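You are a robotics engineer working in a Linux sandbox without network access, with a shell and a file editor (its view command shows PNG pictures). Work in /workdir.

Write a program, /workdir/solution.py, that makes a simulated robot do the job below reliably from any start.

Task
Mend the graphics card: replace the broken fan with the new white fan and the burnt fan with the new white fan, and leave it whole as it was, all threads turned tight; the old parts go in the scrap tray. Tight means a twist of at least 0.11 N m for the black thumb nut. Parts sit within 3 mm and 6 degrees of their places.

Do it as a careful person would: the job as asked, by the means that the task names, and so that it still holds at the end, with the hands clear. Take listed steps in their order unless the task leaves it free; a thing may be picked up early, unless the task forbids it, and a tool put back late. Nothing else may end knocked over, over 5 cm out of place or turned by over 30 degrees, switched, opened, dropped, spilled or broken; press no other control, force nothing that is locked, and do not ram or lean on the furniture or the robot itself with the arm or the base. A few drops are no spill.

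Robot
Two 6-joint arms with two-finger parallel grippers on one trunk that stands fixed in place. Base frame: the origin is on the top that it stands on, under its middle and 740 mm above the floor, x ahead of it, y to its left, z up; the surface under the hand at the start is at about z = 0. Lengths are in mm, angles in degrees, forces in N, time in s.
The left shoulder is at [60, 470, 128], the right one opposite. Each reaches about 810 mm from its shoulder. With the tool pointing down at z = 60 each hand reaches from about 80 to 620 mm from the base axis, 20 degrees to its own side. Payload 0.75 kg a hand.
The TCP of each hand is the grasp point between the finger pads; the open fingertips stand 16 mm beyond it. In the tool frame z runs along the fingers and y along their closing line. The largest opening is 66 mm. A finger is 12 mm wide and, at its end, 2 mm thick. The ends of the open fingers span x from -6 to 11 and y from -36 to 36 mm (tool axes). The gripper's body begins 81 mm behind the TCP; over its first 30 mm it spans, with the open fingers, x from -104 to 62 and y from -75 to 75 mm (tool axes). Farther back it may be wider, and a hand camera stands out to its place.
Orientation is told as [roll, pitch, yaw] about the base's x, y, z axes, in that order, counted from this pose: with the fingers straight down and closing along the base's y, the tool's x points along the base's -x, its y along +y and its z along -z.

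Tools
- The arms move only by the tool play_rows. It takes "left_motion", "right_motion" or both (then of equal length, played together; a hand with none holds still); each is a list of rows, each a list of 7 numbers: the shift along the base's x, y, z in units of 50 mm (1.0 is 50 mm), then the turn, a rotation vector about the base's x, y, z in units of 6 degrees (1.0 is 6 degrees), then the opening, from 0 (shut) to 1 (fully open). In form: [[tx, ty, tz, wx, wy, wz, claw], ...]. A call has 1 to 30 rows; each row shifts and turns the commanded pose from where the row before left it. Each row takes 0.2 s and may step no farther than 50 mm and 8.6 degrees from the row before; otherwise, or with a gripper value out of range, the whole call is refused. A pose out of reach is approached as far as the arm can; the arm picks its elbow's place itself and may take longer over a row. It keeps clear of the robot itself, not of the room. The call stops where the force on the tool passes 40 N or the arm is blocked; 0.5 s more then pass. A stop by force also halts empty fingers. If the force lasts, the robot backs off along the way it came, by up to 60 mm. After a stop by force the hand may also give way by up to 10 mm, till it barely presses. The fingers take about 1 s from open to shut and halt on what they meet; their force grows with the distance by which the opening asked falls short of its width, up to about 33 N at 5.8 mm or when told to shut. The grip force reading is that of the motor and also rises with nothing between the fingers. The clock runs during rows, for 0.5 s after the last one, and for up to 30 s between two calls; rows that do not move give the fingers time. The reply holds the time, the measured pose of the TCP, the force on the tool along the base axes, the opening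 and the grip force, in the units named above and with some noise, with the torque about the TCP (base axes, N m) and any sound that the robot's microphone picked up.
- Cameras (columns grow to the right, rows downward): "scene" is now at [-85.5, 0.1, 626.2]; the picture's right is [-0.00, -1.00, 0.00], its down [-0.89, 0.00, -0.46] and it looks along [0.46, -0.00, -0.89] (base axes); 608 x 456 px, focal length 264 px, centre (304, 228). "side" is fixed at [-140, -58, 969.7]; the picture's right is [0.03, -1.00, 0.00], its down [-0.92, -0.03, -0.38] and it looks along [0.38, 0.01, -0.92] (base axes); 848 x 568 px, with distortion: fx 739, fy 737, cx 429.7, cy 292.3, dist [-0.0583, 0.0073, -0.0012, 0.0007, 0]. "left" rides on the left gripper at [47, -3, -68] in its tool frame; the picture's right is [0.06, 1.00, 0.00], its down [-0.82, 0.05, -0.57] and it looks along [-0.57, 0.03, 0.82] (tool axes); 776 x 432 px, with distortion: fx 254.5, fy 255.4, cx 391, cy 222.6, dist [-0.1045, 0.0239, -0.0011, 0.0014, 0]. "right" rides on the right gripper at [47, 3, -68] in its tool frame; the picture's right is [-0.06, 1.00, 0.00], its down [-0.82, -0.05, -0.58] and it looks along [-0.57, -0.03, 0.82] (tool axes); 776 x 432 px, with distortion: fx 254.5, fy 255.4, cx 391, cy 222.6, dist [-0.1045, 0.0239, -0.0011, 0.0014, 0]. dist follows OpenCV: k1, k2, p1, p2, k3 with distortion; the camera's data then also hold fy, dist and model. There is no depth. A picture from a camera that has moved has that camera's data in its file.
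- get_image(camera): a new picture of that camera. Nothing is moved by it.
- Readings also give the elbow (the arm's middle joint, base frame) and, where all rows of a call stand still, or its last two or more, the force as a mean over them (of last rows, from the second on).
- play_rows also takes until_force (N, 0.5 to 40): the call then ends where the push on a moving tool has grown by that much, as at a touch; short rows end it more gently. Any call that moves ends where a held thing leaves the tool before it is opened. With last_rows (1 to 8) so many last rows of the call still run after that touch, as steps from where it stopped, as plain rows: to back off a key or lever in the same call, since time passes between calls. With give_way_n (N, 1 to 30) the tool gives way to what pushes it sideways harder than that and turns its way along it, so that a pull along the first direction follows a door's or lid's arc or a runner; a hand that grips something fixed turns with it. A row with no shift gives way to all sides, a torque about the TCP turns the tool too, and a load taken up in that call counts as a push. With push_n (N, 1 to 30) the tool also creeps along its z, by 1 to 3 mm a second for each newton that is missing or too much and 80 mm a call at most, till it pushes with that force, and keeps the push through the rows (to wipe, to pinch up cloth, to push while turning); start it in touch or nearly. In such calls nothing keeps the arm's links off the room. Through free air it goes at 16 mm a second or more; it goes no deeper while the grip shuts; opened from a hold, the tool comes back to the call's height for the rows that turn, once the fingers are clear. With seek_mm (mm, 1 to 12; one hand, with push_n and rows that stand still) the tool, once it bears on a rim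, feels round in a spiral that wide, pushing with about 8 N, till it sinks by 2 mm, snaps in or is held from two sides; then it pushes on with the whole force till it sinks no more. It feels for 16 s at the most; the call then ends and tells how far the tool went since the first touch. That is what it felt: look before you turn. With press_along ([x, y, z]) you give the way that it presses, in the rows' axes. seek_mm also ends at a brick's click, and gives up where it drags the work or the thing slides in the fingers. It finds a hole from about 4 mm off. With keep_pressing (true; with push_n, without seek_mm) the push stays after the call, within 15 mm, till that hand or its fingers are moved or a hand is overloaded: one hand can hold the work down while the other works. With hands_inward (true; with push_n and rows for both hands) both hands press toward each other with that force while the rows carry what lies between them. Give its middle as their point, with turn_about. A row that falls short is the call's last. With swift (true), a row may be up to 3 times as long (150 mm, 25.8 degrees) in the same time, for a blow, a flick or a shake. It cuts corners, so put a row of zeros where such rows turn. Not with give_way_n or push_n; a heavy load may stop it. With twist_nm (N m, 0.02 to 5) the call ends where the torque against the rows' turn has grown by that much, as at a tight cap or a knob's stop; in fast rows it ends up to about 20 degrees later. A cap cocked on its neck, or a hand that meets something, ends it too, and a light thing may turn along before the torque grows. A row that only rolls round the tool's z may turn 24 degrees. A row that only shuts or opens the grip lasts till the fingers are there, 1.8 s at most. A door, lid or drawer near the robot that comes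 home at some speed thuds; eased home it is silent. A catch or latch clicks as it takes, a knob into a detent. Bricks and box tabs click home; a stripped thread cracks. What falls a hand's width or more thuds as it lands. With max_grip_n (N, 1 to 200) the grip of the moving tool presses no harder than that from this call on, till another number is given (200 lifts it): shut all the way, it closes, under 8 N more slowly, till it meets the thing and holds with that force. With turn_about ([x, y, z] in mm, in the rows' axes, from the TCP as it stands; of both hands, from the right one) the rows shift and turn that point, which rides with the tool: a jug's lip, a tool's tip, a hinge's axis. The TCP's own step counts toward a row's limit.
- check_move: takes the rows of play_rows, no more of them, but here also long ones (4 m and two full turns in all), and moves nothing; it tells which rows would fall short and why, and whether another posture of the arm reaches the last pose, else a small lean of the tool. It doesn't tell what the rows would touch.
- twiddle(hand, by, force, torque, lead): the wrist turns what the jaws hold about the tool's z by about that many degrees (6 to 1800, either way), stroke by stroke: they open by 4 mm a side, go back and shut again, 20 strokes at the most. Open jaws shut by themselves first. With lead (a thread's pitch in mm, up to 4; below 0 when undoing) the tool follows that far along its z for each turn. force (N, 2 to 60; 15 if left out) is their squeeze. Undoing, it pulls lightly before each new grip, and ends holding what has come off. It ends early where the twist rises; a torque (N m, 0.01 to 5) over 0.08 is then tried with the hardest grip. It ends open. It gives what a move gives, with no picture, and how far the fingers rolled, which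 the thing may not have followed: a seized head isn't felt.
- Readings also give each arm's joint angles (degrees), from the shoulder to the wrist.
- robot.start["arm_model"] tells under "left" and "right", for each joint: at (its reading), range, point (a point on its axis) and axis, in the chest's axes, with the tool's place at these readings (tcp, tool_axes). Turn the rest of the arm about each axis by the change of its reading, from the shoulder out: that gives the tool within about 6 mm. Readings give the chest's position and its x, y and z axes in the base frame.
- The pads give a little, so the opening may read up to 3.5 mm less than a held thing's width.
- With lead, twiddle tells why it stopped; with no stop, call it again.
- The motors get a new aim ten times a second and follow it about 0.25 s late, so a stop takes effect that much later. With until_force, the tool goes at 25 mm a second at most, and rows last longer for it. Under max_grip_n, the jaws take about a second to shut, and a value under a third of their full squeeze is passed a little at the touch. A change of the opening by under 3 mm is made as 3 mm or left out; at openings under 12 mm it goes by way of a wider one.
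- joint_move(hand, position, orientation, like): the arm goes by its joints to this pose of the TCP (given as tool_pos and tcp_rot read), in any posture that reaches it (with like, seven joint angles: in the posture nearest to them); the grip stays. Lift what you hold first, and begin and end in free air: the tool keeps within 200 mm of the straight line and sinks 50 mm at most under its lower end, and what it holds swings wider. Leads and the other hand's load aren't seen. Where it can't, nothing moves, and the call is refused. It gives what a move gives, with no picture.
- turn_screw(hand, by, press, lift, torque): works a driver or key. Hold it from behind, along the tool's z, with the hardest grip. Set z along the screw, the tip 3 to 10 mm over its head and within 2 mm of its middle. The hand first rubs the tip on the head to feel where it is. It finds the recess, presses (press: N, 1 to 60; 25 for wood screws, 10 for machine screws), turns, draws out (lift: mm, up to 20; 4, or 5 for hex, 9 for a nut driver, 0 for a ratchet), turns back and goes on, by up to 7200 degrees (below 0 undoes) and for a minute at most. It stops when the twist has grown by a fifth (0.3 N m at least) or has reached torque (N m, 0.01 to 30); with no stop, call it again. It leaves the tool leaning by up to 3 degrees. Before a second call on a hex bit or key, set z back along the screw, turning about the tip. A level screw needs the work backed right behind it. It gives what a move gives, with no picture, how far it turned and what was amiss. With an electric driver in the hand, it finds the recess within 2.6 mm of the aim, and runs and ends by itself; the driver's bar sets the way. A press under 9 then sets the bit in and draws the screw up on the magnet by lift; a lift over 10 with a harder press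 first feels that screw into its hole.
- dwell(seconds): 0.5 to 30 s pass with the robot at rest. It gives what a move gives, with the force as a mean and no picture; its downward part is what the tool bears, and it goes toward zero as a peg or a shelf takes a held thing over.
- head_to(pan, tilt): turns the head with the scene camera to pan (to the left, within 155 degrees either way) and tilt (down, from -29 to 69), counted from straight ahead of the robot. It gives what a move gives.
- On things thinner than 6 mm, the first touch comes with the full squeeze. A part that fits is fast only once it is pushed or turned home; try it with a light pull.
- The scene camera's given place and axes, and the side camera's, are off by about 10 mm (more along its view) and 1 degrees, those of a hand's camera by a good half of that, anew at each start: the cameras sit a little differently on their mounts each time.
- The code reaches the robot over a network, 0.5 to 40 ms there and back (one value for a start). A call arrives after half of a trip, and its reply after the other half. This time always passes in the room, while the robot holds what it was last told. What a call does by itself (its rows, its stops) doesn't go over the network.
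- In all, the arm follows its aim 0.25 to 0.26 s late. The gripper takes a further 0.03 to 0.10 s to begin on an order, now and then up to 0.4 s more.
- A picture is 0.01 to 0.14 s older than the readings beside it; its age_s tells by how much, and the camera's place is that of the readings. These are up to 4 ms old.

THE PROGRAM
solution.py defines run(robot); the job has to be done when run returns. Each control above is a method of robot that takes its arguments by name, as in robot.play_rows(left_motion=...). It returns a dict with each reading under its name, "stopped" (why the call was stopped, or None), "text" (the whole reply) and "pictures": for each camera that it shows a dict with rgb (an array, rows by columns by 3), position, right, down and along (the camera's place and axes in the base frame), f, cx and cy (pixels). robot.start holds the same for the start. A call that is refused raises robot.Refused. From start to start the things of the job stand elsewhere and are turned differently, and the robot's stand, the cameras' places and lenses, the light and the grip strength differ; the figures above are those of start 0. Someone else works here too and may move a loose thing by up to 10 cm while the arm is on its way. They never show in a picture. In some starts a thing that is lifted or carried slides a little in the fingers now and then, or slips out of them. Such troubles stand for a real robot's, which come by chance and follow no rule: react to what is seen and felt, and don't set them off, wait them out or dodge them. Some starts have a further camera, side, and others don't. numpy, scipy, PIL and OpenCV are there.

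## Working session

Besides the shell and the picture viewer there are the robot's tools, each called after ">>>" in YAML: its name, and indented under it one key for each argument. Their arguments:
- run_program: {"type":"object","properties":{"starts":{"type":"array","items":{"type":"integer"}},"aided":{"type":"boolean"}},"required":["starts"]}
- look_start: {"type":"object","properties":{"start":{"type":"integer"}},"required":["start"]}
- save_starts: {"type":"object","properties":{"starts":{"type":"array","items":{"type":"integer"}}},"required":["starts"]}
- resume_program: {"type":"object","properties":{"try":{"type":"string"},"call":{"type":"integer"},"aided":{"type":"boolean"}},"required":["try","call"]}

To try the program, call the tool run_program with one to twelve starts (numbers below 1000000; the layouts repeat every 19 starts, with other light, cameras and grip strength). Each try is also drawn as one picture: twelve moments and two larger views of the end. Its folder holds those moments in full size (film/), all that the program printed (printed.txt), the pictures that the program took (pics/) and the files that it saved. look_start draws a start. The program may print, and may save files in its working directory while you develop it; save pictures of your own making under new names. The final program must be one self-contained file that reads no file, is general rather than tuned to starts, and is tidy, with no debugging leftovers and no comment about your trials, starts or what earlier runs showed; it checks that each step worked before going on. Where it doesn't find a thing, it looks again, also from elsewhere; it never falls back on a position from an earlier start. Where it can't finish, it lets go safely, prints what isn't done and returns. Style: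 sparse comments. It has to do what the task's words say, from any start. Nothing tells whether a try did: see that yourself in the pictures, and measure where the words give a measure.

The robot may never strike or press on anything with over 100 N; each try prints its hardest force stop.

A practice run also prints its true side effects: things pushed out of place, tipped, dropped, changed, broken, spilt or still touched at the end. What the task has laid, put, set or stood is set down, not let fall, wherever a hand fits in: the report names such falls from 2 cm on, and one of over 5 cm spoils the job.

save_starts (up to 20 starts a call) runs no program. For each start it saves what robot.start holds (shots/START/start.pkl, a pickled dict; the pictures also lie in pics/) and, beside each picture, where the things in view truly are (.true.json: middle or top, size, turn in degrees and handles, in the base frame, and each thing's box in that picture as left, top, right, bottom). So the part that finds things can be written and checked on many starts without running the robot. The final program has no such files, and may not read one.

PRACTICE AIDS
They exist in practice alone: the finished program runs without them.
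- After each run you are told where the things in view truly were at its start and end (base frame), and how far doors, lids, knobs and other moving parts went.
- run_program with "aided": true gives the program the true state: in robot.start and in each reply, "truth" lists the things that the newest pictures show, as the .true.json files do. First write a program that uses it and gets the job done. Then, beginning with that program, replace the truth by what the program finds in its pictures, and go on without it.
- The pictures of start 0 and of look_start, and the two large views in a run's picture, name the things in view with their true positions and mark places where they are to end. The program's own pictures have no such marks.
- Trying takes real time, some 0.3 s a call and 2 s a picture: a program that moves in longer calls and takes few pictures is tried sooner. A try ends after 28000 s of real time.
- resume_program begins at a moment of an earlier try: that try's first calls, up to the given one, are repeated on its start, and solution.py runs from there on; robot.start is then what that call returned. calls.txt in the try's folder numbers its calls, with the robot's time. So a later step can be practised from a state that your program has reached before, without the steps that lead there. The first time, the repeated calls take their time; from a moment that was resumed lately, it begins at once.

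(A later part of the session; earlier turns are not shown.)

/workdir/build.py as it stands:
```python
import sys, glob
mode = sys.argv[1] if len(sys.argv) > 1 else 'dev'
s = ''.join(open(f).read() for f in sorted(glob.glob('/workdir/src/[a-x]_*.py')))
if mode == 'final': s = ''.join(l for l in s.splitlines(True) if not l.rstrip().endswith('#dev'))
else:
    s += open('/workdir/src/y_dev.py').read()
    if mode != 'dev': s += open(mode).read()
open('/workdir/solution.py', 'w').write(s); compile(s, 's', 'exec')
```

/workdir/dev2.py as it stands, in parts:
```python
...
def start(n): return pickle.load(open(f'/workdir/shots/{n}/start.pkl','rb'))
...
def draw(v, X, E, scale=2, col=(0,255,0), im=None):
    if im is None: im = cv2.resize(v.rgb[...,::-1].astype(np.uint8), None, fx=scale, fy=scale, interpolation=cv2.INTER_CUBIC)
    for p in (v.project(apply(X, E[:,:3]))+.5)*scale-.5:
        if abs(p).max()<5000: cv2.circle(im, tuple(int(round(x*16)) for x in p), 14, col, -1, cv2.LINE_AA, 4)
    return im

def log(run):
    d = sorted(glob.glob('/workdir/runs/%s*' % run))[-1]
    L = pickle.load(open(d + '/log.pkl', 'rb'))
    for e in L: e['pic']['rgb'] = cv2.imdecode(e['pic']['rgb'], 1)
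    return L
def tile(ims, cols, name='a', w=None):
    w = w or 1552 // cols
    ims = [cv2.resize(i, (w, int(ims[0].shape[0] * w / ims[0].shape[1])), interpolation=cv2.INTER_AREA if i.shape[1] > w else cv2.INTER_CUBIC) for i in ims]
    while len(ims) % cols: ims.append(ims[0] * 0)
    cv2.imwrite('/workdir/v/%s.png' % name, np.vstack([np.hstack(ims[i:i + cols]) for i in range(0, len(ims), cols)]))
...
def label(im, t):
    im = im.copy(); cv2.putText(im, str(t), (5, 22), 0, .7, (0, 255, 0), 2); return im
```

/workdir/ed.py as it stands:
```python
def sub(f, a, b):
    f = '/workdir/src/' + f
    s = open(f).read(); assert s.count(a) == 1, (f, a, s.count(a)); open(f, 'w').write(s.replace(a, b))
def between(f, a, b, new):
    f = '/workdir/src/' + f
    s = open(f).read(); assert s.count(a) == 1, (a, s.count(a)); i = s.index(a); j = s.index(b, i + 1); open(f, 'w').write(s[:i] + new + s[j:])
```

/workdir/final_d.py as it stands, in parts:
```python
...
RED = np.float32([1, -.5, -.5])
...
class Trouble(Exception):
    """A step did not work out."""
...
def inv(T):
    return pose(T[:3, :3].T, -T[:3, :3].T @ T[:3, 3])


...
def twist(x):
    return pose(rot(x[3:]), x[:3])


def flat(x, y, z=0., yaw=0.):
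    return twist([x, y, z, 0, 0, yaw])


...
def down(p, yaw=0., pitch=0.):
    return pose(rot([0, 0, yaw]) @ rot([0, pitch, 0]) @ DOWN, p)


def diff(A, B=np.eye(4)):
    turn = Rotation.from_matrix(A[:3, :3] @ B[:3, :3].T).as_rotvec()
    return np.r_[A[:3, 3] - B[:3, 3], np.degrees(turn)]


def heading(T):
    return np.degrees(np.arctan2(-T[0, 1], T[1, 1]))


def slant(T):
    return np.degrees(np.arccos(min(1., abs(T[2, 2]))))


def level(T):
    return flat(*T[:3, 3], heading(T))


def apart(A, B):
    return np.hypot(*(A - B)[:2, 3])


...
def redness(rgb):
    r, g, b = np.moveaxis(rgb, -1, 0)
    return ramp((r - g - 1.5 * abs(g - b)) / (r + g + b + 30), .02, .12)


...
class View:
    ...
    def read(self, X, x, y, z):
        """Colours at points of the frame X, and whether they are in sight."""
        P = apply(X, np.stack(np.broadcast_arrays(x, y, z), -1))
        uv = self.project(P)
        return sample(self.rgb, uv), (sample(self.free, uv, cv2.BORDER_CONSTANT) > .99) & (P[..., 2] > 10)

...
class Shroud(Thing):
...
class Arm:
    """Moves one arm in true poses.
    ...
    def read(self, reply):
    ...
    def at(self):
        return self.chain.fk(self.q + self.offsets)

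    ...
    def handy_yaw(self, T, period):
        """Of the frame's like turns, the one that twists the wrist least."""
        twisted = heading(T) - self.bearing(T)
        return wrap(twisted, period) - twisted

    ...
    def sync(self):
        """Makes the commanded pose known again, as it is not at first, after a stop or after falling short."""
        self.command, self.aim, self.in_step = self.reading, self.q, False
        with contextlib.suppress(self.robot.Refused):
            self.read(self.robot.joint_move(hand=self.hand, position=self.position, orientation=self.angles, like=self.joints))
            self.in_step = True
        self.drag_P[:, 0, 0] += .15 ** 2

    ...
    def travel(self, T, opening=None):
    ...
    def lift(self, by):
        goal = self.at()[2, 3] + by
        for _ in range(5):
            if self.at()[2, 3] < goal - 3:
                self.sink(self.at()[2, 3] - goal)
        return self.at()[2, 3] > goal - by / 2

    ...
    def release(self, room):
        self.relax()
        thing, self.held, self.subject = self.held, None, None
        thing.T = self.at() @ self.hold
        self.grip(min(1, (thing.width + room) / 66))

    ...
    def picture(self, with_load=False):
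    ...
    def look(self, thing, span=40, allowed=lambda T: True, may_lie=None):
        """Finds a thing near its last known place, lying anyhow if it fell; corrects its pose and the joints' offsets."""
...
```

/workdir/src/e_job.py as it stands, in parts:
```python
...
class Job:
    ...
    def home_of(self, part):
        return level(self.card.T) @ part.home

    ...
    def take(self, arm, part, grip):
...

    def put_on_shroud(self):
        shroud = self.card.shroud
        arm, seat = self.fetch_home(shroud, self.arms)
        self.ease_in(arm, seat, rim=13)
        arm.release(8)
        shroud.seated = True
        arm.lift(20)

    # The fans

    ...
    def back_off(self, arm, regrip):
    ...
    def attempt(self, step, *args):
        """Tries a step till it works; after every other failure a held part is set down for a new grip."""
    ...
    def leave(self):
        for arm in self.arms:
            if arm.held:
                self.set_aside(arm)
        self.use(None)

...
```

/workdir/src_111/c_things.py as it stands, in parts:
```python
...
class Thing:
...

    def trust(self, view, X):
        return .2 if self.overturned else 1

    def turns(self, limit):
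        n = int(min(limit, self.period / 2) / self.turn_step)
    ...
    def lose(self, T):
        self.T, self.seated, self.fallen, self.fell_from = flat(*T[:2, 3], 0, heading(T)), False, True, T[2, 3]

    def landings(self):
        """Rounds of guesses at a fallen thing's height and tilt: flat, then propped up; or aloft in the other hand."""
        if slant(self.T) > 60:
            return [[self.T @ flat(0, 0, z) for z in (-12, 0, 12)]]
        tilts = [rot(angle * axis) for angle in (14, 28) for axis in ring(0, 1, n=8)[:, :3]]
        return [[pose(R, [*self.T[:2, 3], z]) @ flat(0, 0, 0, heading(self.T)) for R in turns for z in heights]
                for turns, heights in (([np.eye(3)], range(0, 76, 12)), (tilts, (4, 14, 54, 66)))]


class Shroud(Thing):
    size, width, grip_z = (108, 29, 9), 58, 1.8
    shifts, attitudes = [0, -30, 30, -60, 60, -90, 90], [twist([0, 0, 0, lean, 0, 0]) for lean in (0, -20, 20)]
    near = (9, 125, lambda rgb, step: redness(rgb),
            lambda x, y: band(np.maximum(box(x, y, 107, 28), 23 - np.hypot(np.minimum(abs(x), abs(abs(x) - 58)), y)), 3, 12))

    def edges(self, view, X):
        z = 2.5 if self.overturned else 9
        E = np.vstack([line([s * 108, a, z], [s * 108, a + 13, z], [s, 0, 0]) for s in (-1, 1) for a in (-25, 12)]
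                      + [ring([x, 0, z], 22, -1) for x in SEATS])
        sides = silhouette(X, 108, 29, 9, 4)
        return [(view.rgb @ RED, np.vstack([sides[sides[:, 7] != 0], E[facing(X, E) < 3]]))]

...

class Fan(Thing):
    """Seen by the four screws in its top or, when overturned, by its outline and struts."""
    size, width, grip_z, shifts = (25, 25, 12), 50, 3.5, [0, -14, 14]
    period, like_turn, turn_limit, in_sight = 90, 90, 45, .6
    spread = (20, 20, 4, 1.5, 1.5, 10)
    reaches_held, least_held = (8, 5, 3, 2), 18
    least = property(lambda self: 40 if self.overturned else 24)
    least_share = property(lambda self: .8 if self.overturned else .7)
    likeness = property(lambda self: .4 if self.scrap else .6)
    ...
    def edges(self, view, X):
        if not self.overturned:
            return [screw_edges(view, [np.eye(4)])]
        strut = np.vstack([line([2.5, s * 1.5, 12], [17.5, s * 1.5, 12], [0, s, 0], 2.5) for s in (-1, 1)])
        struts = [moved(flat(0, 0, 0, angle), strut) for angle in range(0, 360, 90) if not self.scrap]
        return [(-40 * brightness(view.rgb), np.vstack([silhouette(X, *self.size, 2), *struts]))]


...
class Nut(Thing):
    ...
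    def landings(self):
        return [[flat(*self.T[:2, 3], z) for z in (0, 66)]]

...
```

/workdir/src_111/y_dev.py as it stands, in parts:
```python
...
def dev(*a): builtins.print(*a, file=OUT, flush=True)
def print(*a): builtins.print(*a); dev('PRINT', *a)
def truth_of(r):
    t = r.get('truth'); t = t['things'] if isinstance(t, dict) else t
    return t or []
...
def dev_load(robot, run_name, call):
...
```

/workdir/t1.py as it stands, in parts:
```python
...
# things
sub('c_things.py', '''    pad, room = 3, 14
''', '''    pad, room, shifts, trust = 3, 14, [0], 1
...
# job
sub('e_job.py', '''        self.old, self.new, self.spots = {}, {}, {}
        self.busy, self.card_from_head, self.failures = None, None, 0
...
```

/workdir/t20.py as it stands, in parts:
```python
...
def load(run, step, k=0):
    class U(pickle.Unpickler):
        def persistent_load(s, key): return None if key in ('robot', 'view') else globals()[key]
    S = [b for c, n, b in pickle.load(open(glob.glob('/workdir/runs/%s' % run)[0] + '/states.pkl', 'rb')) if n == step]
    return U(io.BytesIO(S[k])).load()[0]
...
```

View /workdir/v/a.png

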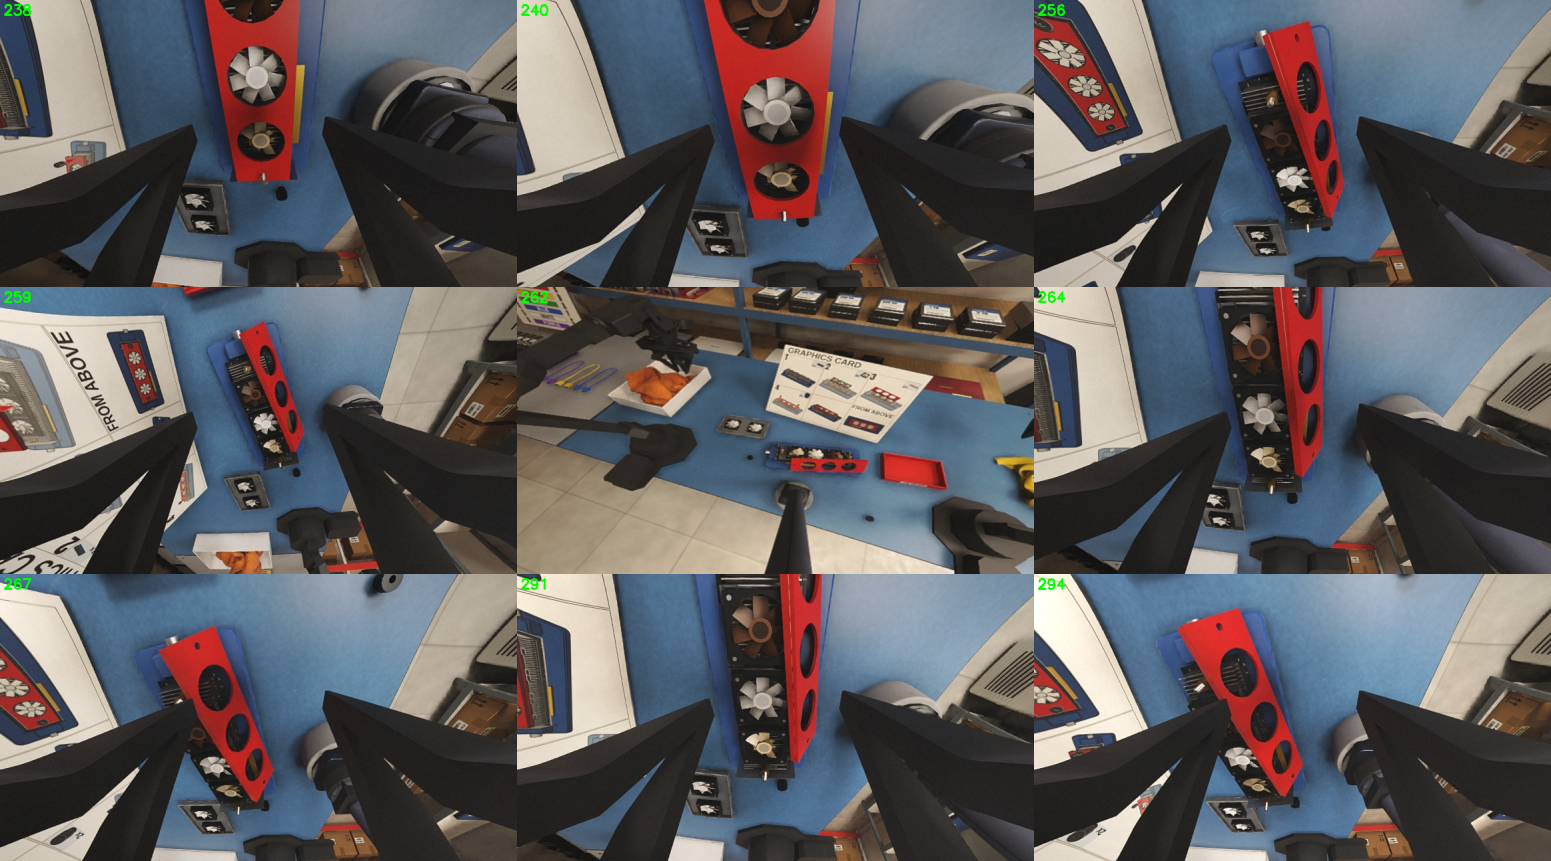

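```bash
cd /workdir && diff -r src src_111 && python3 - <<'E'
from ed import *
sub('c_things.py', '''    def trust(self, view, X):
        """Overturned, it shows the shaded insides of its walls as grooves."""
        grooved = False
''', '''    def landings(self):
        """It may also lean against the card, on one of its long edges."""
        return super().landings() + [[flat(*self.T[:2, 3], z, heading(self.T)) @ twist([0, 0, 0, roll, 0, 0])
                                      for roll in (-70, -50, 50, 70) for z in (25, 40)]]

    def gaps(self, view, X):
        """Its holes repeat, so a fit that is one hole off shows only in red missing along the sides."""
        rgb, seen = view.read(X, np.arange(-102, 103, 3)[:, None], [-25, 25], 9)
        return (seen & (redness(rgb) < .2)).sum()

    def trust(self, view, X):
        """Overturned, it shows the shaded insides of its walls as grooves."""
        grooved = False
''')
E
ls runs/*/log.pkl | wc -l; ls runs/*/log.pkl | sed 's/_start.*//' | sort | uniq -c | tail -25 | tr '\n' ' '; cat dev2.py | head -40; nproc
```

```text
212
      1 runs/084       1 runs/085       1 runs/086       1 runs/087       1 runs/088       1 runs/089       1 runs/090       1 runs/091       1 runs/092      12 runs/093       6 runs/094       6 runs/096       1 runs/098       1 runs/099       2 runs/100       1 runs/101       1 runs/102       1 runs/103       1 runs/104       1 runs/105       1 runs/106       1 runs/107       1 runs/108       1 runs/109       1 runs/110 import pickle, json, glob, time
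for f in sorted(glob.glob('/workdir/src/[a-x]_*.py')): exec(compile(open(f).read(), f, 'exec'))
np.set_printoptions(precision=2,suppress=True,linewidth=200)
def start(n): return pickle.load(open(f'/workdir/shots/{n}/start.pkl','rb'))
def true(n): return json.load(open(f'/workdir/shots/{n}/pics/000_side.true.json'))['things']
def draw(v, X, E, scale=2, col=(0,255,0), im=None):
    if im is None: im = cv2.resize(v.rgb[...,::-1].astype(np.uint8), None, fx=scale, fy=scale, interpolation=cv2.INTER_CUBIC)
    for p in (v.project(apply(X, E[:,:3]))+.5)*scale-.5:
        if abs(p).max()<5000: cv2.circle(im, tuple(int(round(x*16)) for x in p), 14, col, -1, cv2.LINE_AA, 4)
    return im

def log(run):
    d = sorted(glob.glob('/workdir/runs/%s*' % run))[-1]
    L = pickle.load(open(d + '/log.pkl', 'rb'))
    for e in L: e['pic']['rgb'] = cv2.imdecode(e['pic']['rgb'], 1)
    return L
def tile(ims, cols, name='a', w=None):
    w = w or 1552 // cols
    ims = [cv2.resize(i, (w, int(ims[0].shape[0] * w / ims[0].shape[1])), interpolation=cv2.INTER_AREA if i.shape[1] > w else cv2.INTER_CUBIC) for i in ims]
    while len(ims) % cols: ims.append(ims[0] * 0)
    cv2.imwrite('/workdir/v/%s.png' % name, np.vstack([np.hstack(ims[i:i + cols]) for i in range(0, len(ims), cols)]))
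def gam(im, g=.5): return (255 * (im / 255.) ** g).astype(np.uint8)
def label(im, t):
    im = im.copy(); cv2.putText(im, str(t), (5, 22), 0, .7, (0, 255, 0), 2); return im
2
```

```bash
cd /workdir && cat > t25.py <<'E'
exec(open('dev2.py').read())
import collections
def masked(e):
    v = View(e['pic']); a = Arm.__new__(Arm); a.snap = lambda: v; a.mount, a.width, a.held = e['M'], e['w'], None
    return a.picture()
sh = Shroud('s'); out = []
for f in sorted(glob.glob('runs/*/log.pkl'))[40:]:
    try: L = pickle.load(open(f, 'rb'))
    except Exception as x: continue
    ncard = 0
    for i, e in enumerate(L):
        if e.get('thing') == 'shroud' or e.get('thing') == 'graphics card' and ncard < 8 and e['call'] < 40:
            ncard += e['thing'] != 'shroud'
            e['pic']['rgb'] = cv2.imdecode(e['pic']['rgb'], 1)
            T = e['T'] if e['thing'] == 'shroud' else e['T'] @ flat(0, 0, 54)
            v = masked(e); X = inv(e['at'] @ e['M']) @ T
            out.append((e['thing'], f.split('/')[1], i, int(sh.gaps(v, X)), int(sh.gaps(v, X @ flat(58, 0))), int(sh.gaps(v, X @ flat(-58, 0))), round(T[2, 3]), round(slant(T)), round((e['at'])[2, 3] - T[2, 3])))
pickle.dump(out, open('v/gaps.pkl', 'wb'))
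for k in ('shroud', 'graphics card'):
    o = [x for x in out if x[0] == k]
    print(k, len(o), sorted(collections.Counter(x[3] for x in o).items()))
    print(' alias min', sorted(collections.Counter(min(x[4:6]) // 4 * 4 for x in o).items()))
    print([x[1:] for x in o if x[3] > 4][:40])
E
time python3 t25.py
```

```text
shroud 438 [(0, 424), (1, 7), (2, 2), (3, 1), (4, 1), (14, 1), (17, 1), (18, 1)]
 alias min [(0, 432), (4, 3), (8, 1), (12, 1), (16, 1)]
[('052_start3', 121, 17, 53, 0, 0, 0, 42), ('057_start39', 69, 18, 55, 0, 1, 0, 42), ('080_start69', 78, 14, 51, 0, 0, 0, 42)]
graphics card 912 [(0, 901), (2, 1), (3, 2), (4, 1), (5, 1), (6, 1), (9, 1), (12, 1), (19, 1), (22, 1), (33, 1)]
 alias min [(0, 673), (4, 18), (8, 10), (12, 19), (16, 71), (20, 65), (24, 47), (28, 7), (32, 1), (36, 1)]
[('057_start39', 10, 33, 54, 37, 54, 0, 81), ('077_start209', 9, 5, 24, 23, 54, 0, 80), ('077_start56', 7, 9, 34, 0, 54, 0, 141), ('077_start56', 8, 12, 38, 0, 54, 0, 80), ('077_start56', 9, 22, 49, 26, 54, 0, 83), ('077_start56', 10, 19, 49, 1, 54, 0, 74), ('083_start83', 3, 6, 5, 41, 54, 0, 125)]
real	0m18.916s
user	0m10.318s
sys	0m2.117s
```

```bash
cd /workdir && cat > t26.py <<'E'
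exec(open('t25.py').read().split('sh = Shroud')[0])
ims = []
for run, i in [('052_start3', 121), ('057_start39', 69), ('080_start69', 78), ('057_start39', 10), ('077_start56', 9), ('083_start83', 3)]:
    e = log(run)[i]; T = e['T'] if e['thing'] == 'shroud' else e['T'] @ flat(0, 0, 54)
    v = masked(e); X = inv(e['at'] @ e['M']) @ T
    rgb, seen = v.read(X, np.arange(-102, 103, 3)[:, None], [-25, 25], 9); bad = seen & (redness(rgb) < .2)
    print(run, rgb[bad][::3].round().tolist())
    E = np.array([[x, y, 9] for x in range(-102, 103, 3) for y in (-25, 25)])
    ims.append(label(draw(v, X, E[bad.ravel()], 1), run))
tile(ims, 3)
E
python3 t26.py
```

```text
052_start3 [[255.0, 213.0, 204.0], [255.0, 219.0, 211.0], [254.0, 220.0, 211.0], [254.0, 218.0, 209.0], [255.0, 217.0, 209.0], [255.0, 214.0, 206.0]]
057_start39 [[246.0, 205.0, 194.0], [246.0, 216.0, 205.0], [247.0, 222.0, 214.0], [248.0, 223.0, 216.0], [248.0, 225.0, 218.0], [243.0, 220.0, 216.0]]
080_start69 [[177.0, 148.0, 141.0], [178.0, 152.0, 146.0], [179.0, 155.0, 149.0], [180.0, 157.0, 152.0], [179.0, 158.0, 153.0]]
057_start39 [[230.0, 191.0, 181.0], [232.0, 198.0, 188.0], [233.0, 202.0, 192.0], [233.0, 206.0, 196.0], [234.0, 205.0, 196.0], [234.0, 206.0, 197.0], [232.0, 202.0, 192.0], [233.0, 204.0, 193.0], [234.0, 201.0, 190.0], [230.0, 198.0, 187.0], [229.0, 195.0, 185.0]]
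077_start56 [[248.0, 206.0, 195.0], [255.0, 221.0, 210.0], [253.0, 228.0, 219.0], [255.0, 232.0, 224.0], [254.0, 236.0, 226.0], [254.0, 240.0, 230.0], [254.0, 243.0, 234.0], [255.0, 245.0, 235.0]]
083_start83 [[200.0, 107.0, 55.0], [202.0, 122.0, 59.0]]
```

View /workdir/v/a.png

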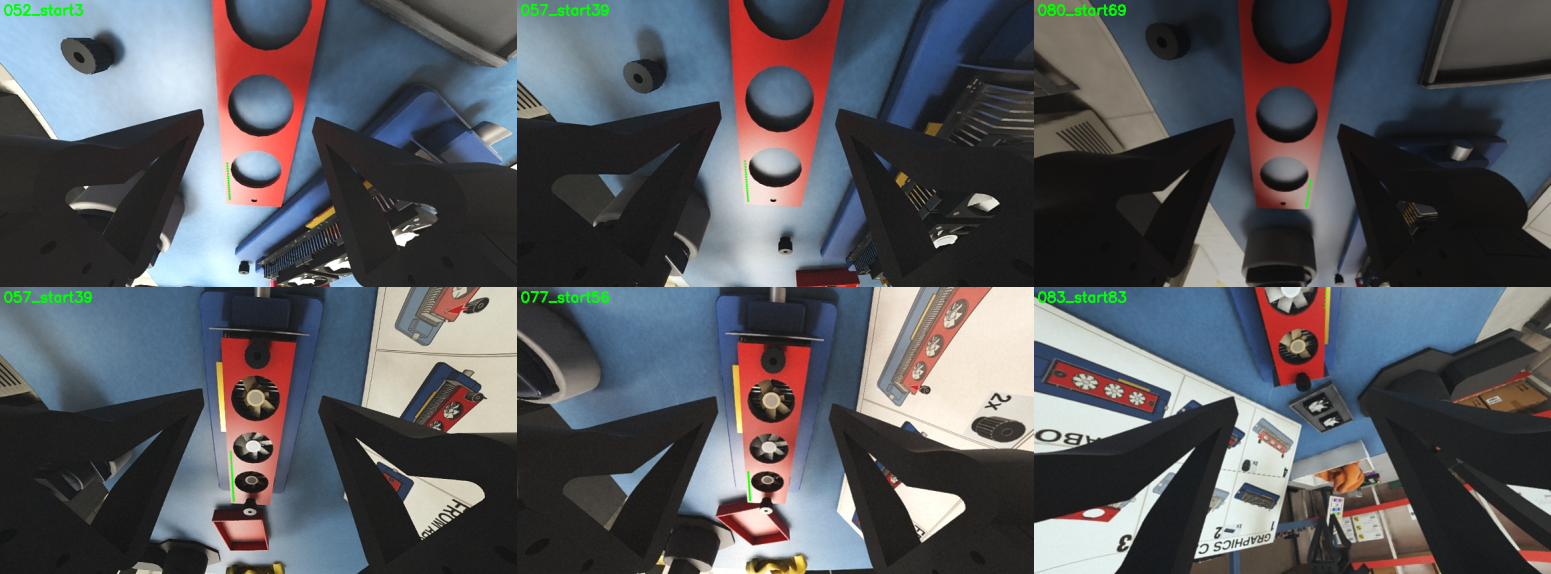

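```bash
cd /workdir && python3 - <<'E'
from ed import *
sub('c_things.py', "return (seen & (redness(rgb) < .2)).sum()", "return (seen & (rgb @ RED < 8)).sum()")
E
sed -i 's/\[40:\]/[20:]/' t25.py; python3 t25.py
```

```text
shroud 458 [(0, 456), (1, 1), (35, 1)]
 alias min [(0, 453), (4, 2), (8, 1), (12, 1), (16, 1)]
[('028_start1', 52, 35, 74, 0, 0, 0, 117)]
graphics card 1023 [(0, 1023)]
 alias min [(0, 756), (4, 21), (8, 11), (12, 33), (16, 87), (20, 71), (24, 39), (28, 5)]
[]
```

```bash
cd /workdir && python3 - <<'E'
from ed import *
between('c_things.py', '    def gaps(self, view, X):', 'class Fan', '''    def has_gaps(self, view, X):
        """Its holes repeat, so a fit that is one hole off shows only in red missing along the sides."""
        rgb, seen = view.read(X, np.arange(-102, 103, 3)[:, None], [-25, 25], 9)
        return (seen & (rgb @ RED < 8)).sum() > 4

    def trust(self, view, X):
        """Overturned, it shows the shaded insides of its walls as grooves."""
        grooved = False
        for side in (-1, 1):
            rgb, seen = view.read(X, np.array([[-90, -85, -32, -26, 26, 32, 85, 90]]).T, side * np.arange(17, 31), 9)
            red = (rgb @ RED)[seen.all(1)].sum(0)
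            banks = np.minimum(np.maximum.accumulate(red), np.maximum.accumulate(red[::-1])[::-1])
            grooved |= (banks - red).max() > .06 * red.max()
        return (1 if grooved == self.overturned else .2) * (.5 * self.fallen if self.has_gaps(view, X) else 1)


''')
sub('e_job.py', '''    def put_on_shroud(self):
''', '''    def check_shroud(self, arm, seat):
        shroud = self.card.shroud
        shroud.T = seat
        arm.travel(seat @ flat(0, 0, 0, arm.handy_yaw(seat, 180)) @ down([-40, 0, 95]), opening=1)
        if not arm.look(shroud) or apart(shroud.T, seat) > 15:
            shroud.lose(shroud.T)
            raise Trouble('the shroud does not lie in its place')
        dev('PRINT shroud miss', diff(inv(seat) @ shroud.T))  #dev

    def put_on_shroud(self):
''')
sub('e_job.py', '''        arm.release(8)
        shroud.seated = True
        arm.lift(20)
''', '''        arm.release(8)
        arm.lift(20)
        self.check_shroud(arm, seat)
        shroud.seated = True
''')
E
diff -r src src_111; python3 build.py
```

```text
diff -r src/c_things.py src_111/c_things.py
77,86d76
<     def landings(self):
<         """It may also lean against the card, on one of its long edges."""
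<         return super().landings() + [[flat(*self.T[:2, 3], z, heading(self.T)) @ twist([0, 0, 0, roll, 0, 0])
<                                       for roll in (-70, -50, 50, 70) for z in (25, 40)]]
< 
<     def has_gaps(self, view, X):
<         """Its holes repeat, so a fit that is one hole off shows only in red missing along the sides."""
<         rgb, seen = view.read(X, np.arange(-102, 103, 3)[:, None], [-25, 25], 9)
<         return (seen & (rgb @ RED < 8)).sum() > 4
< 
95c85
<         return (1 if grooved == self.overturned else .2) * (.5 * self.fallen if self.has_gaps(view, X) else 1)
---
>         return 1 if grooved == self.overturned else .2
diff -r src/e_job.py src_111/e_job.py
646,654d645
<     def check_shroud(self, arm, seat):
<         shroud = self.card.shroud
<         shroud.T = seat
<         arm.travel(seat @ flat(0, 0, 0, arm.handy_yaw(seat, 180)) @ down([-40, 0, 95]), opening=1)
<         if not arm.look(shroud) or apart(shroud.T, seat) > 15:
<             shroud.lose(shroud.T)
<             raise Trouble('the shroud does not lie in its place')
<         dev('PRINT shroud miss', diff(inv(seat) @ shroud.T))  #dev
< 
660,661d650
<         arm.lift(20)
<         self.check_shroud(arm, seat)
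662a652
>         arm.lift(20)
```

>>> run_program:
  starts: [248,242]
  aided: true

```text
start 248: the program ran to its end; ended at 776 s after 632 calls; force stops 0; side effects: none; picture: runs/113_start248/film.png
truly, at the start (base frame, mm): clamped graphics card middle [255.0, 57.0, 36.0], turned -89.0 degrees; white fan middle [224.0, 405.0, 10.0], turned -110.0 degrees; white fan middle [255.0, 57.0, 54.0], turned -89.0 degrees; white fan middle [195.0, 326.0, 10.0], turned -110.0 degrees; red shroud middle [255.0, 57.0, 59.0], turned -89.0 degrees; black thumb nut middle [254.0, 156.0, 72.0], turned -89.0 degrees; black thumb nut middle [256.0, -42.0, 72.0], turned -89.0 degrees; broken fan middle [255.0, 115.0, 54.0], turned -89.0 degrees; burnt fan middle [256.0, -1.0, 54.0], turned -89.0 degrees; vga scrap top [244.0, -255.0, 4.0], turned -79.0 degrees; graphics card leaflet middle [488.0, 120.0, 133.0], turned -76.0 degrees; scrap tray middle [244.0, -255.0, 14.0], turned -79.0 degrees; spares tray middle [209.0, 365.0, 6.0], turned -110.0 degrees
truly, at the end (base frame, mm): clamped graphics card middle [255.0, 56.0, 36.0], turned -90.0 degrees; white fan middle [255.0, 115.0, 54.0], turned -90.0 degrees; white fan middle [255.0, 56.0, 54.0], turned -90.0 degrees; white fan middle [256.0, -1.0, 54.0], turned -90.0 degrees; red shroud middle [255.0, 56.0, 59.0], turned -90.0 degrees; black thumb nut middle [254.0, 155.0, 72.0], turned -68.0 degrees; black thumb nut middle [256.0, -43.0, 72.0], turned -12.0 degrees; broken fan middle [238.0, -216.0, 10.0], turned -80.0 degrees; burnt fan middle [248.0, -293.0, 10.0], turned -79.0 degrees; vga scrap top [244.0, -255.0, 4.0], turned -79.0 degrees; yellow cloth middle [293.0,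 -587.0, 18.0], its own corners [[178.0, -602.0, 2.0], [280.0, -582.0, 1.0], [345.0, -509.0, 6.0], [255.0, -639.0, 2.0]], 22% lying open; spares tray middle [209.0, 365.0, 6.0], turned -110.0 degrees; scrap tray middle [244.0, -255.0, 14.0], turned -79.0 degrees; orange staff t-shirt middle [327.0, 697.0, 48.0], its own corners (two of the hem, then the upper outer ends) [[336.0, 603.0, 8.0], [308.0, 707.0, 6.0], [457.0, 617.0, 16.0], [268.0, 628.0, 5.0]], the middle of its top edge [360.0, 808.0, 8.0], 12% lying open; wash basket middle [350.0, 705.0, 35.0], turned -90.0 degrees; graphics card leaflet middle [488.0, 120.0, 133.0], turned -76.0 degrees
The graphics card is mended.

start 242: the program ran to its end; ended at 819 s after 675 calls; force stops 0; side effects: none; picture: runs/113_start242/film.png
truly, at the start (base frame, mm): clamped graphics card middle [170.0, -12.0, 36.0], turned -78.0 degrees; white fan middle [234.0, 300.0, 10.0], turned -83.0 degrees; white fan middle [170.0, -12.0, 54.0], turned -78.0 degrees; white fan middle [244.0, 217.0, 10.0], turned -83.0 degrees; red shroud middle [170.0, -12.0, 59.0], turned -78.0 degrees; black thumb nut middle [149.0, 85.0, 72.0], turned -78.0 degrees; black thumb nut middle [191.0, -109.0, 72.0], turned -78.0 degrees; broken fan middle [157.0, 44.0, 54.0], turned -78.0 degrees; burnt fan middle [182.0, -69.0, 54.0], turned -78.0 degrees; vga scrap top [220.0, -303.0, 4.0], turned -83.0 degrees; graphics card leaflet middle [432.0, 4.0, 133.0], turned -96.0 degrees; scrap tray middle [220.0, -303.0, 14.0], turned -83.0 degrees; spares tray middle [239.0, 259.0, 6.0], turned -83.0 degrees
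truly, at the end (base frame, mm): clamped graphics card middle [169.0, -12.0, 36.0], turned -78.0 degrees; white fan middle [157.0, 44.0, 54.0], turned -78.0 degrees; white fan middle [169.0, -12.0, 54.0], turned -78.0 degrees; white fan middle [182.0, -69.0, 54.0], turned -78.0 degrees; red shroud middle [169.0, -12.0, 59.0], turned -77.0 degrees; black thumb nut middle [148.0, 84.0, 72.0], turned -13.0 degrees; black thumb nut middle [190.0, -109.0, 72.0], turned 30.0 degrees; broken fan middle [217.0, -260.0, 10.0], turned -83.0 degrees; burnt fan middle [226.0, -342.0, 10.0], turned -82.0 degrees; vga scrap top [220.0, -303.0, 4.0], turned -83.0 degrees; orange staff t-shirt middle [327.0, 647.0, 48.0], its own corners (two of the hem, then the upper outer ends) [[336.0, 553.0, 8.0], [308.0, 657.0, 6.0], [457.0, 567.0, 16.0], [268.0, 578.0, 5.0]], the middle of its top edge [360.0, 758.0, 8.0], 12% lying open; scrap tray middle [220.0, -303.0, 14.0], turned -83.0 degrees; yellow cloth middle [293.0, -637.0, 18.0], its own corners [[178.0, -652.0, 2.0], [280.0, -632.0, 1.0], [345.0, -559.0, 6.0], [255.0, -689.0, 2.0]], 22% lying open; spares tray middle [239.0, 259.0, 6.0], turned -83.0 degrees; wash basket middle [350.0, 655.0, 35.0], turned -90.0 degrees
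The graphics card is mended.
```

```bash
cd /workdir; grep -n "STEP\|PRINT\|   call" runs/113_start242/dev.txt | tr '\n' ';' | cut -c1-1500; echo; grep -n "PRINT" runs/113_start248/dev.txt; sed -n 205,222p runs/111_start242/calls.txt; sed -n 376,392p runs/112_start248/calls.txt; cat exp_w2.py | head -40
```

```text
1:STEP wake t 0.0;2:   call 0;4:STEP wake t 4.1;5:   call 3;7:STEP survey t 6.7;8:   call 6;11:STEP study_card t 6.7;12:   call 8;23:STEP make_room t 29.3;24:   call 27;28:STEP take_off_nut thumb nut t 32.8;29:   call 30;63:STEP take_off_nut thumb nut t 154.3;64:   call 119;100:STEP take_off_shroud t 279.2;101:   call 211;110:STEP scrap_fan broken t 304.8;111:   call 230;124:STEP fit_fan broken t 341.5;125:   call 262;155:STEP scrap_fan burnt t 391.2;156:   call 308;171:STEP fit_fan burnt t 432.5;172:   call 340;200:STEP put_on_shroud t 477.4;201:   call 379;228:PRINT shroud miss [-1.07  0.16  0.19  0.01 -0.05  0.34];229:STEP put_on_nut thumb nut t 523.9;230:   call 419;269:STEP put_on_nut thumb nut t 666.2;270:   call 545;312:STEP leave t 815.7;313:   call 674;314:PRINT The graphics card is mended.;

225:PRINT shroud miss [ 0.56 -0.02  0.28  0.01  0.07 -0.14]
312:PRINT The graphics card is mended.
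205 279.9 s get_image
206 280.9 s play_rows
207 281.8 s play_rows
208 282.7 s play_rows
209 284.4 s play_rows
210 285.4 s play_rows
211 286.3 s play_rows
212 287.2 s play_rows
213 289.1 s play_rows
214 291.2 s play_rows
215 293.2 s play_rows
216 294.1 s play_rows
217 295.0 s play_rows
218 295.8 s joint_move
219 296.7 s play_rows
220 296.7 s get_image
221 328.2 s play_rows
222 328.2 s get_image
376 488.6 s get_image
377 489.0 s get_image
378 491.1 s play_rows
379 491.1 s get_image
380 492.6 s play_rows
381 492.6 s get_image
382 494.9 s play_rows
383 495.0 s get_image
384 496.5 s play_rows
385 496.5 s get_image
386 497.6 s play_rows
387 497.6 s get_image
388 498.6 s play_rows
389 498.6 s get_image
390 499.7 s play_rows
391 500.6 s play_rows
392 502.1 s play_rows
def main(robot):
    import os
    for k in range(20):
        try: os.mkdir('/tmp/expw/%d' % k); break
        except FileExistsError: pass
    job = Job(robot)
    arm = min(job.arms, key=lambda a: a.q[2]); h = arm.hand
    T = arm.at(); o = arm.outward(T)
    def show(t, r): print(k, t, r[h + '_tool_pos'], r[h + '_joint angles'], r['time_s'], r['stopped'], [l for l in r['text'].split('\n') if not l.startswith(('left', 'right', 'chest', 'head', 'time_s'))])
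    def rows(t, *steps): show(t, robot.play_rows(**{h + '_motion': [[*(np.array(s) / 50).tolist(), 0, 0, 0, 1] for s in steps]}))
    def jm(t, p, like=USUAL.tolist()): show(t, robot.joint_move(hand=h, position=np.round(p, 1).tolist(), orientation=[0, 0, 0], **({'like': like} if like else {})))
    R = arm.rest[:3, 3]; P = T[:3, 3]
    def again():
        r = robot.joint_move(hand=h, position=P.round(1).tolist(), orientation=[0, 0, 0], like=[64.4, 50.4, 0, 9.5, 0, 120.9, 63.8]); show('again', r)
    def sync():
        arm.read(robot.dwell(seconds=.5)); arm.sync(); print('  synced', arm.joints)
    if k == 5:
        jm('high rest', R + [0, 0, 80]); again()
        jm('half', (P + R) / 2 + [0, 0, 40]); sync(); jm('rest', R); again()
        jm('same', P); sync(); jm('rest', R); sync(); jm('rest', R)
    if k == 6:
        jm('same', P); sync(); jm('rest', R); sync(); jm('high', R + [0, 0, 100]); sync(); jm('rest', R)
```

```bash
cd /workdir && grep -A1 "STEP put_on_shroud" runs/113_start248/dev.txt; sed -n 410,418p runs/112_start248/calls.txt; cat > exp_x.py <<'E'
def adopt(job, robot):
    for a in job.arms:
        a.read(robot.start); a.held = a.subject = None; a.opening = min(1., (a.width + .5) / 66); a.sync()
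def report(job):
    dev('PRINT truth', [(t['centre'], t.get('tilt'), t.get('turn')) for t in truth_of(job.robot.get_image(camera='scene')) if t['name'] == 'red shroud'])
def main(robot):
    t = robot.start['time_s']
    if t < 400:
        job, _, _ = dev_load(robot, '113_start242', 211); adopt(job, robot)
        arm, shroud = job.arms[1], job.card.shroud
        arm.busy, job.arms[0].busy, shroud.handled = True, False, True
        shroud.lose(level(arm.at()) @ flat(-10, 0))
        report(job)
        print(job.attempt(job.take_off_shroud))
    else:
        call = [c for c, n, b in pickle.load(open('/workdir/runs/113_start248/states.pkl', 'rb')) if n == 'put_on_shroud'][0]
        job, _, _ = dev_load(robot, '113_start248', call); adopt(job, robot)
        arm, shroud = job.arms[0], job.card.shroud
        arm.busy, job.arms[1].busy = True, False
        report(job)
        try:
            if t < 510:
                grip = shroud.grip(0); T = arm.at() @ inv(grip)
                shroud.T = flat(*T[:2, 3], 0, heading(T))
                job.take(arm, shroud, grip)
            else:
                job.check_shroud(arm, job.home_of(shroud))
        except Trouble as x: print('first:', x); job.back_off(arm, False)
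        print(job.attempt(job.put_on_shroud))
    report(job); job.leave()
E
python3 build.py exp_x.py
```

```text
STEP put_on_shroud t 477.6
   call 369
410 521.4 s play_rows
411 522.3 s play_rows
412 522.3 s get_image
413 523.1 s play_rows
414 524.0 s play_rows
415 526.1 s play_rows
416 528.9 s play_rows
417 528.9 s get_image
418 530.5 s play_rows
```

>>> resume_program:
  try: "112_start248"
  call: 382
  aided: true

```text
start 248: the program ran to its end; ended at 546 s after 50 calls; force stops 0; side effects: none; picture: runs/114_start248/film.png
truly, at the start (base frame, mm): clamped graphics card middle [255.0, 57.0, 36.0], turned -89.0 degrees; white fan middle [224.0, 405.0, 10.0], turned -110.0 degrees; white fan middle [255.0, 57.0, 54.0], turned -89.0 degrees; white fan middle [195.0, 326.0, 10.0], turned -110.0 degrees; red shroud middle [255.0, 57.0, 59.0], turned -89.0 degrees; black thumb nut middle [254.0, 156.0, 72.0], turned -89.0 degrees; black thumb nut middle [256.0, -42.0, 72.0], turned -89.0 degrees; broken fan middle [255.0, 115.0, 54.0], turned -89.0 degrees; burnt fan middle [256.0, -1.0, 54.0], turned -89.0 degrees; vga scrap top [244.0, -255.0, 4.0], turned -79.0 degrees; graphics card leaflet middle [488.0, 120.0, 133.0], turned -76.0 degrees; scrap tray middle [244.0, -255.0, 14.0], turned -79.0 degrees; spares tray middle [209.0, 365.0, 6.0], turned -110.0 degrees
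truly, at the end (base frame, mm): clamped graphics card middle [255.0, 57.0, 36.0], turned -89.0 degrees; white fan middle [255.0, 114.0, 54.0], turned -89.0 degrees; white fan middle [255.0, 57.0, 54.0], turned -89.0 degrees; white fan middle [256.0, -2.0, 54.0], turned -90.0 degrees; red shroud middle [255.0, 56.0, 59.0], turned -90.0 degrees; black thumb nut middle [13.0, 215.0, 9.0], turned -67.0 degrees; black thumb nut middle [161.0, -137.0, 9.0], turned -9.0 degrees; broken fan middle [236.0, -216.0, 10.0], turned -79.0 degrees; burnt fan middle [250.0, -293.0, 10.0], turned -79.0 degrees; vga scrap top [244.0, -255.0, 4.0], turned -79.0 degrees; yellow cloth middle [293.0, -587.0, 18.0], its own corners [[178.0, -602.0, 2.0], [280.0, -582.0, 1.0], [345.0, -509.0, 6.0], [255.0, -639.0, 2.0]], 22% lying open; spares tray middle [209.0, 365.0, 6.0], turned -110.0 degrees; scrap tray middle [244.0, -255.0, 14.0], turned -79.0 degrees; orange staff t-shirt middle [327.0, 697.0, 48.0], its own corners (two of the hem, then the upper outer ends) [[336.0, 603.0, 8.0], [308.0, 707.0, 6.0], [457.0, 617.0, 16.0], [268.0, 628.0, 5.0]], the middle of its top edge [360.0, 808.0, 8.0], 12% lying open; wash basket middle [350.0, 705.0, 35.0], turned -90.0 degrees; graphics card leaflet middle [488.0, 120.0, 133.0], turned -76.0 degrees
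first: the shroud is not to be seen
True
```

>>> resume_program:
  try: "112_start248"
  call: 415
  aided: true

```text
start 248: the program ran to its end; ended at 599 s after 62 calls; force stops 0; side effects: none; picture: runs/115_start248/film.png
truly, at the start (base frame, mm): clamped graphics card middle [255.0, 57.0, 36.0], turned -89.0 degrees; white fan middle [224.0, 405.0, 10.0], turned -110.0 degrees; white fan middle [255.0, 57.0, 54.0], turned -89.0 degrees; white fan middle [195.0, 326.0, 10.0], turned -110.0 degrees; red shroud middle [255.0, 57.0, 59.0], turned -89.0 degrees; black thumb nut middle [254.0, 156.0, 72.0], turned -89.0 degrees; black thumb nut middle [256.0, -42.0, 72.0], turned -89.0 degrees; broken fan middle [255.0, 115.0, 54.0], turned -89.0 degrees; burnt fan middle [256.0, -1.0, 54.0], turned -89.0 degrees; vga scrap top [244.0, -255.0, 4.0], turned -79.0 degrees; graphics card leaflet middle [488.0, 120.0, 133.0], turned -76.0 degrees; scrap tray middle [244.0, -255.0, 14.0], turned -79.0 degrees; spares tray middle [209.0, 365.0, 6.0], turned -110.0 degrees
truly, at the end (base frame, mm): clamped graphics card middle [255.0, 57.0, 36.0], turned -89.0 degrees; white fan middle [255.0, 114.0, 54.0], turned -89.0 degrees; white fan middle [255.0, 56.0, 54.0], turned -89.0 degrees; white fan middle [256.0, -2.0, 54.0], turned -90.0 degrees; red shroud middle [255.0, 56.0, 59.0], turned -90.0 degrees; black thumb nut middle [13.0, 215.0, 9.0], turned -67.0 degrees; black thumb nut middle [161.0, -137.0, 9.0], turned -9.0 degrees; broken fan middle [236.0, -216.0, 10.0], turned -79.0 degrees; burnt fan middle [250.0, -293.0, 10.0], turned -79.0 degrees; vga scrap top [244.0, -255.0, 4.0], turned -79.0 degrees; yellow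 cloth middle [293.0, -587.0, 18.0], its own corners [[178.0, -602.0, 2.0], [280.0, -582.0, 1.0], [345.0, -509.0, 6.0], [255.0, -639.0, 2.0]], 22% lying open; spares tray middle [209.0, 365.0, 6.0], turned -110.0 degrees; scrap tray middle [244.0, -255.0, 14.0], turned -79.0 degrees; orange staff t-shirt middle [327.0, 697.0, 48.0], its own corners (two of the hem, then the upper outer ends) [[336.0, 603.0, 8.0], [308.0, 707.0, 6.0], [457.0, 617.0, 16.0], [268.0, 628.0, 5.0]], the middle of its top edge [360.0, 808.0, 8.0], 12% lying open; wash basket middle [350.0, 705.0, 35.0], turned -90.0 degrees; graphics card leaflet middle [488.0, 120.0, 133.0], turned -76.0 degrees
first: the shroud does not lie in its place
True
```

>>> resume_program:
  try: "111_start242"
  call: 219
  aided: true

```text
start 242: the program ran to its end; ended at 1952 s after 161 calls; force stops 0; side effects: none; picture: runs/116_start242/film.png
truly, at the start (base frame, mm): clamped graphics card middle [170.0, -12.0, 36.0], turned -78.0 degrees; white fan middle [234.0, 300.0, 10.0], turned -83.0 degrees; white fan middle [170.0, -12.0, 54.0], turned -78.0 degrees; white fan middle [244.0, 217.0, 10.0], turned -83.0 degrees; red shroud middle [170.0, -12.0, 59.0], turned -78.0 degrees; black thumb nut middle [149.0, 85.0, 72.0], turned -78.0 degrees; black thumb nut middle [191.0, -109.0, 72.0], turned -78.0 degrees; broken fan middle [157.0, 44.0, 54.0], turned -78.0 degrees; burnt fan middle [182.0, -69.0, 54.0], turned -78.0 degrees; vga scrap top [220.0, -303.0, 4.0], turned -83.0 degrees; graphics card leaflet middle [432.0, 4.0, 133.0], turned -96.0 degrees; scrap tray middle [220.0, -303.0, 14.0], turned -83.0 degrees; spares tray middle [239.0, 259.0, 6.0],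 turned -83.0 degrees
truly, at the end (base frame, mm): clamped graphics card middle [169.0, -12.0, 36.0], turned -78.0 degrees; white fan middle [234.0, 300.0, 10.0], turned -83.0 degrees; white fan middle [169.0, -12.0, 54.0], turned -78.0 degrees; white fan middle [244.0, 217.0, 10.0], turned -83.0 degrees; red shroud middle [143.0, -59.0, 44.0], turned -72.0 degrees; black thumb nut middle [101.0, 175.0, 9.0], turned 0.0 degrees; black thumb nut middle [4.0, -209.0, 9.0], turned 36.0 degrees; broken fan middle [157.0, 44.0, 54.0], turned -78.0 degrees; burnt fan middle [182.0, -69.0, 54.0], turned -78.0 degrees; vga scrap top [220.0, -303.0, 4.0], turned -83.0 degrees; orange staff t-shirt middle [327.0, 647.0, 48.0], its own corners (two of the hem, then the upper outer ends) [[336.0, 553.0, 8.0], [308.0, 657.0, 6.0], [457.0, 567.0, 16.0], [268.0, 578.0, 5.0]], the middle of its top edge [360.0, 758.0, 8.0], 12% lying open; scrap tray middle [220.0, -303.0, 14.0], turned -83.0 degrees; yellow cloth middle [293.0, -637.0, 18.0], its own corners [[178.0, -652.0, 2.0], [280.0, -632.0, 1.0], [345.0, -559.0, 6.0], [255.0, -689.0, 2.0]], 22% lying open; spares tray middle [239.0, 259.0, 6.0], turned -83.0 degrees; wash basket middle [350.0, 655.0, 35.0], turned -90.0 degrees
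take_off_shroud: the shroud is not to be seen
take_off_shroud: the shroud is not to be seen
take_off_shroud: the shroud is not to be seen
take_off_shroud: the shroud is not to be seen
take_off_shroud: the shroud is not to be seen
take_off_shroud: the shroud is not to be seen
take_off_shroud: the shroud is not to be seen
take_off_shroud: the shroud is not to be seen
False
```

```bash
cd /workdir; cp final_d.py solution.py; head -30 runs/116_start242/dev.txt | cut -c1-260; python3 - <<'E'
exec(open('dev2.py').read())
L = log('116_start242'); print(len(L))
print([t for t in L[0]['truth'] if t['name']=='red shroud'])
E
```

```text
PRINT truth [([143.0, -59.0, 44.0], 61, None)]
STEP take_off_shroud t 298.1
   call 214
   NOT SEEN    look #0 right shroud OVERTrue [] []
   NOT SEEN    look #0 right shroud [] []
   NOT SEEN    look #0 right shroud OVERTrue [] []
   NOT SEEN    look #0 right shroud [] []
   NOT SEEN    look #0 right shroud OVERTrue [] []
   NOT SEEN    look #0 right shroud [] []
   candidates shroud [(0.38, [139.0, -43.0]), (0.31, [189.0, -150.0])]
   candidates shroud [(0.67, [154.0, -51.0]), (0.13, [367.0, -193.0]), (0.1, [346.0, 56.0]), (0.0, [18.0, -330.0]), (0.0, [-11.0, -231.0])]
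   NOT SEEN    look #3 right shroud OVERTrue [] []
   NOT SEEN    look #3 right shroud [] []
   NOT SEEN    look #3 right shroud OVERTrue [] []
   NOT SEEN    look #3 right shroud [] []
   NOT SEEN    look #3 right shroud OVERTrue [] []
   NOT SEEN    look #3 right shroud [] []
   NOT SEEN    look #4 right shroud OVERTrue [] []
   NOT SEEN    look #4 right shroud [] []
   NOT SEEN    look #4 right shroud OVERTrue [] []
   NOT SEEN    look #4 right shroud [] []
   NOT SEEN    look #4 right shroud OVERTrue [] []
   NOT SEEN    look #4 right shroud [] []
   NOT SEEN    look #5 right shroud OVERTrue [] []
   NOT SEEN    look #5 right shroud [] []
   NOT SEEN    look #5 right shroud OVERTrue [] []
   NOT SEEN    look #5 right shroud [] []
   NOT SEEN    look #5 right shroud OVERTrue [] []
   NOT SEEN    look #5 right shroud [] []
   NOT SEEN    look #6 right shroud OVERTrue [] []
70
[{'name': 'red shroud', 'centre': [143.0, -59.0, 44.0], 'size': [216.0, 58.0, 9.0], 'yaw': -72.0, 'tilt': 61, 'foot_top_z': [16.0, 71.0]}]
```

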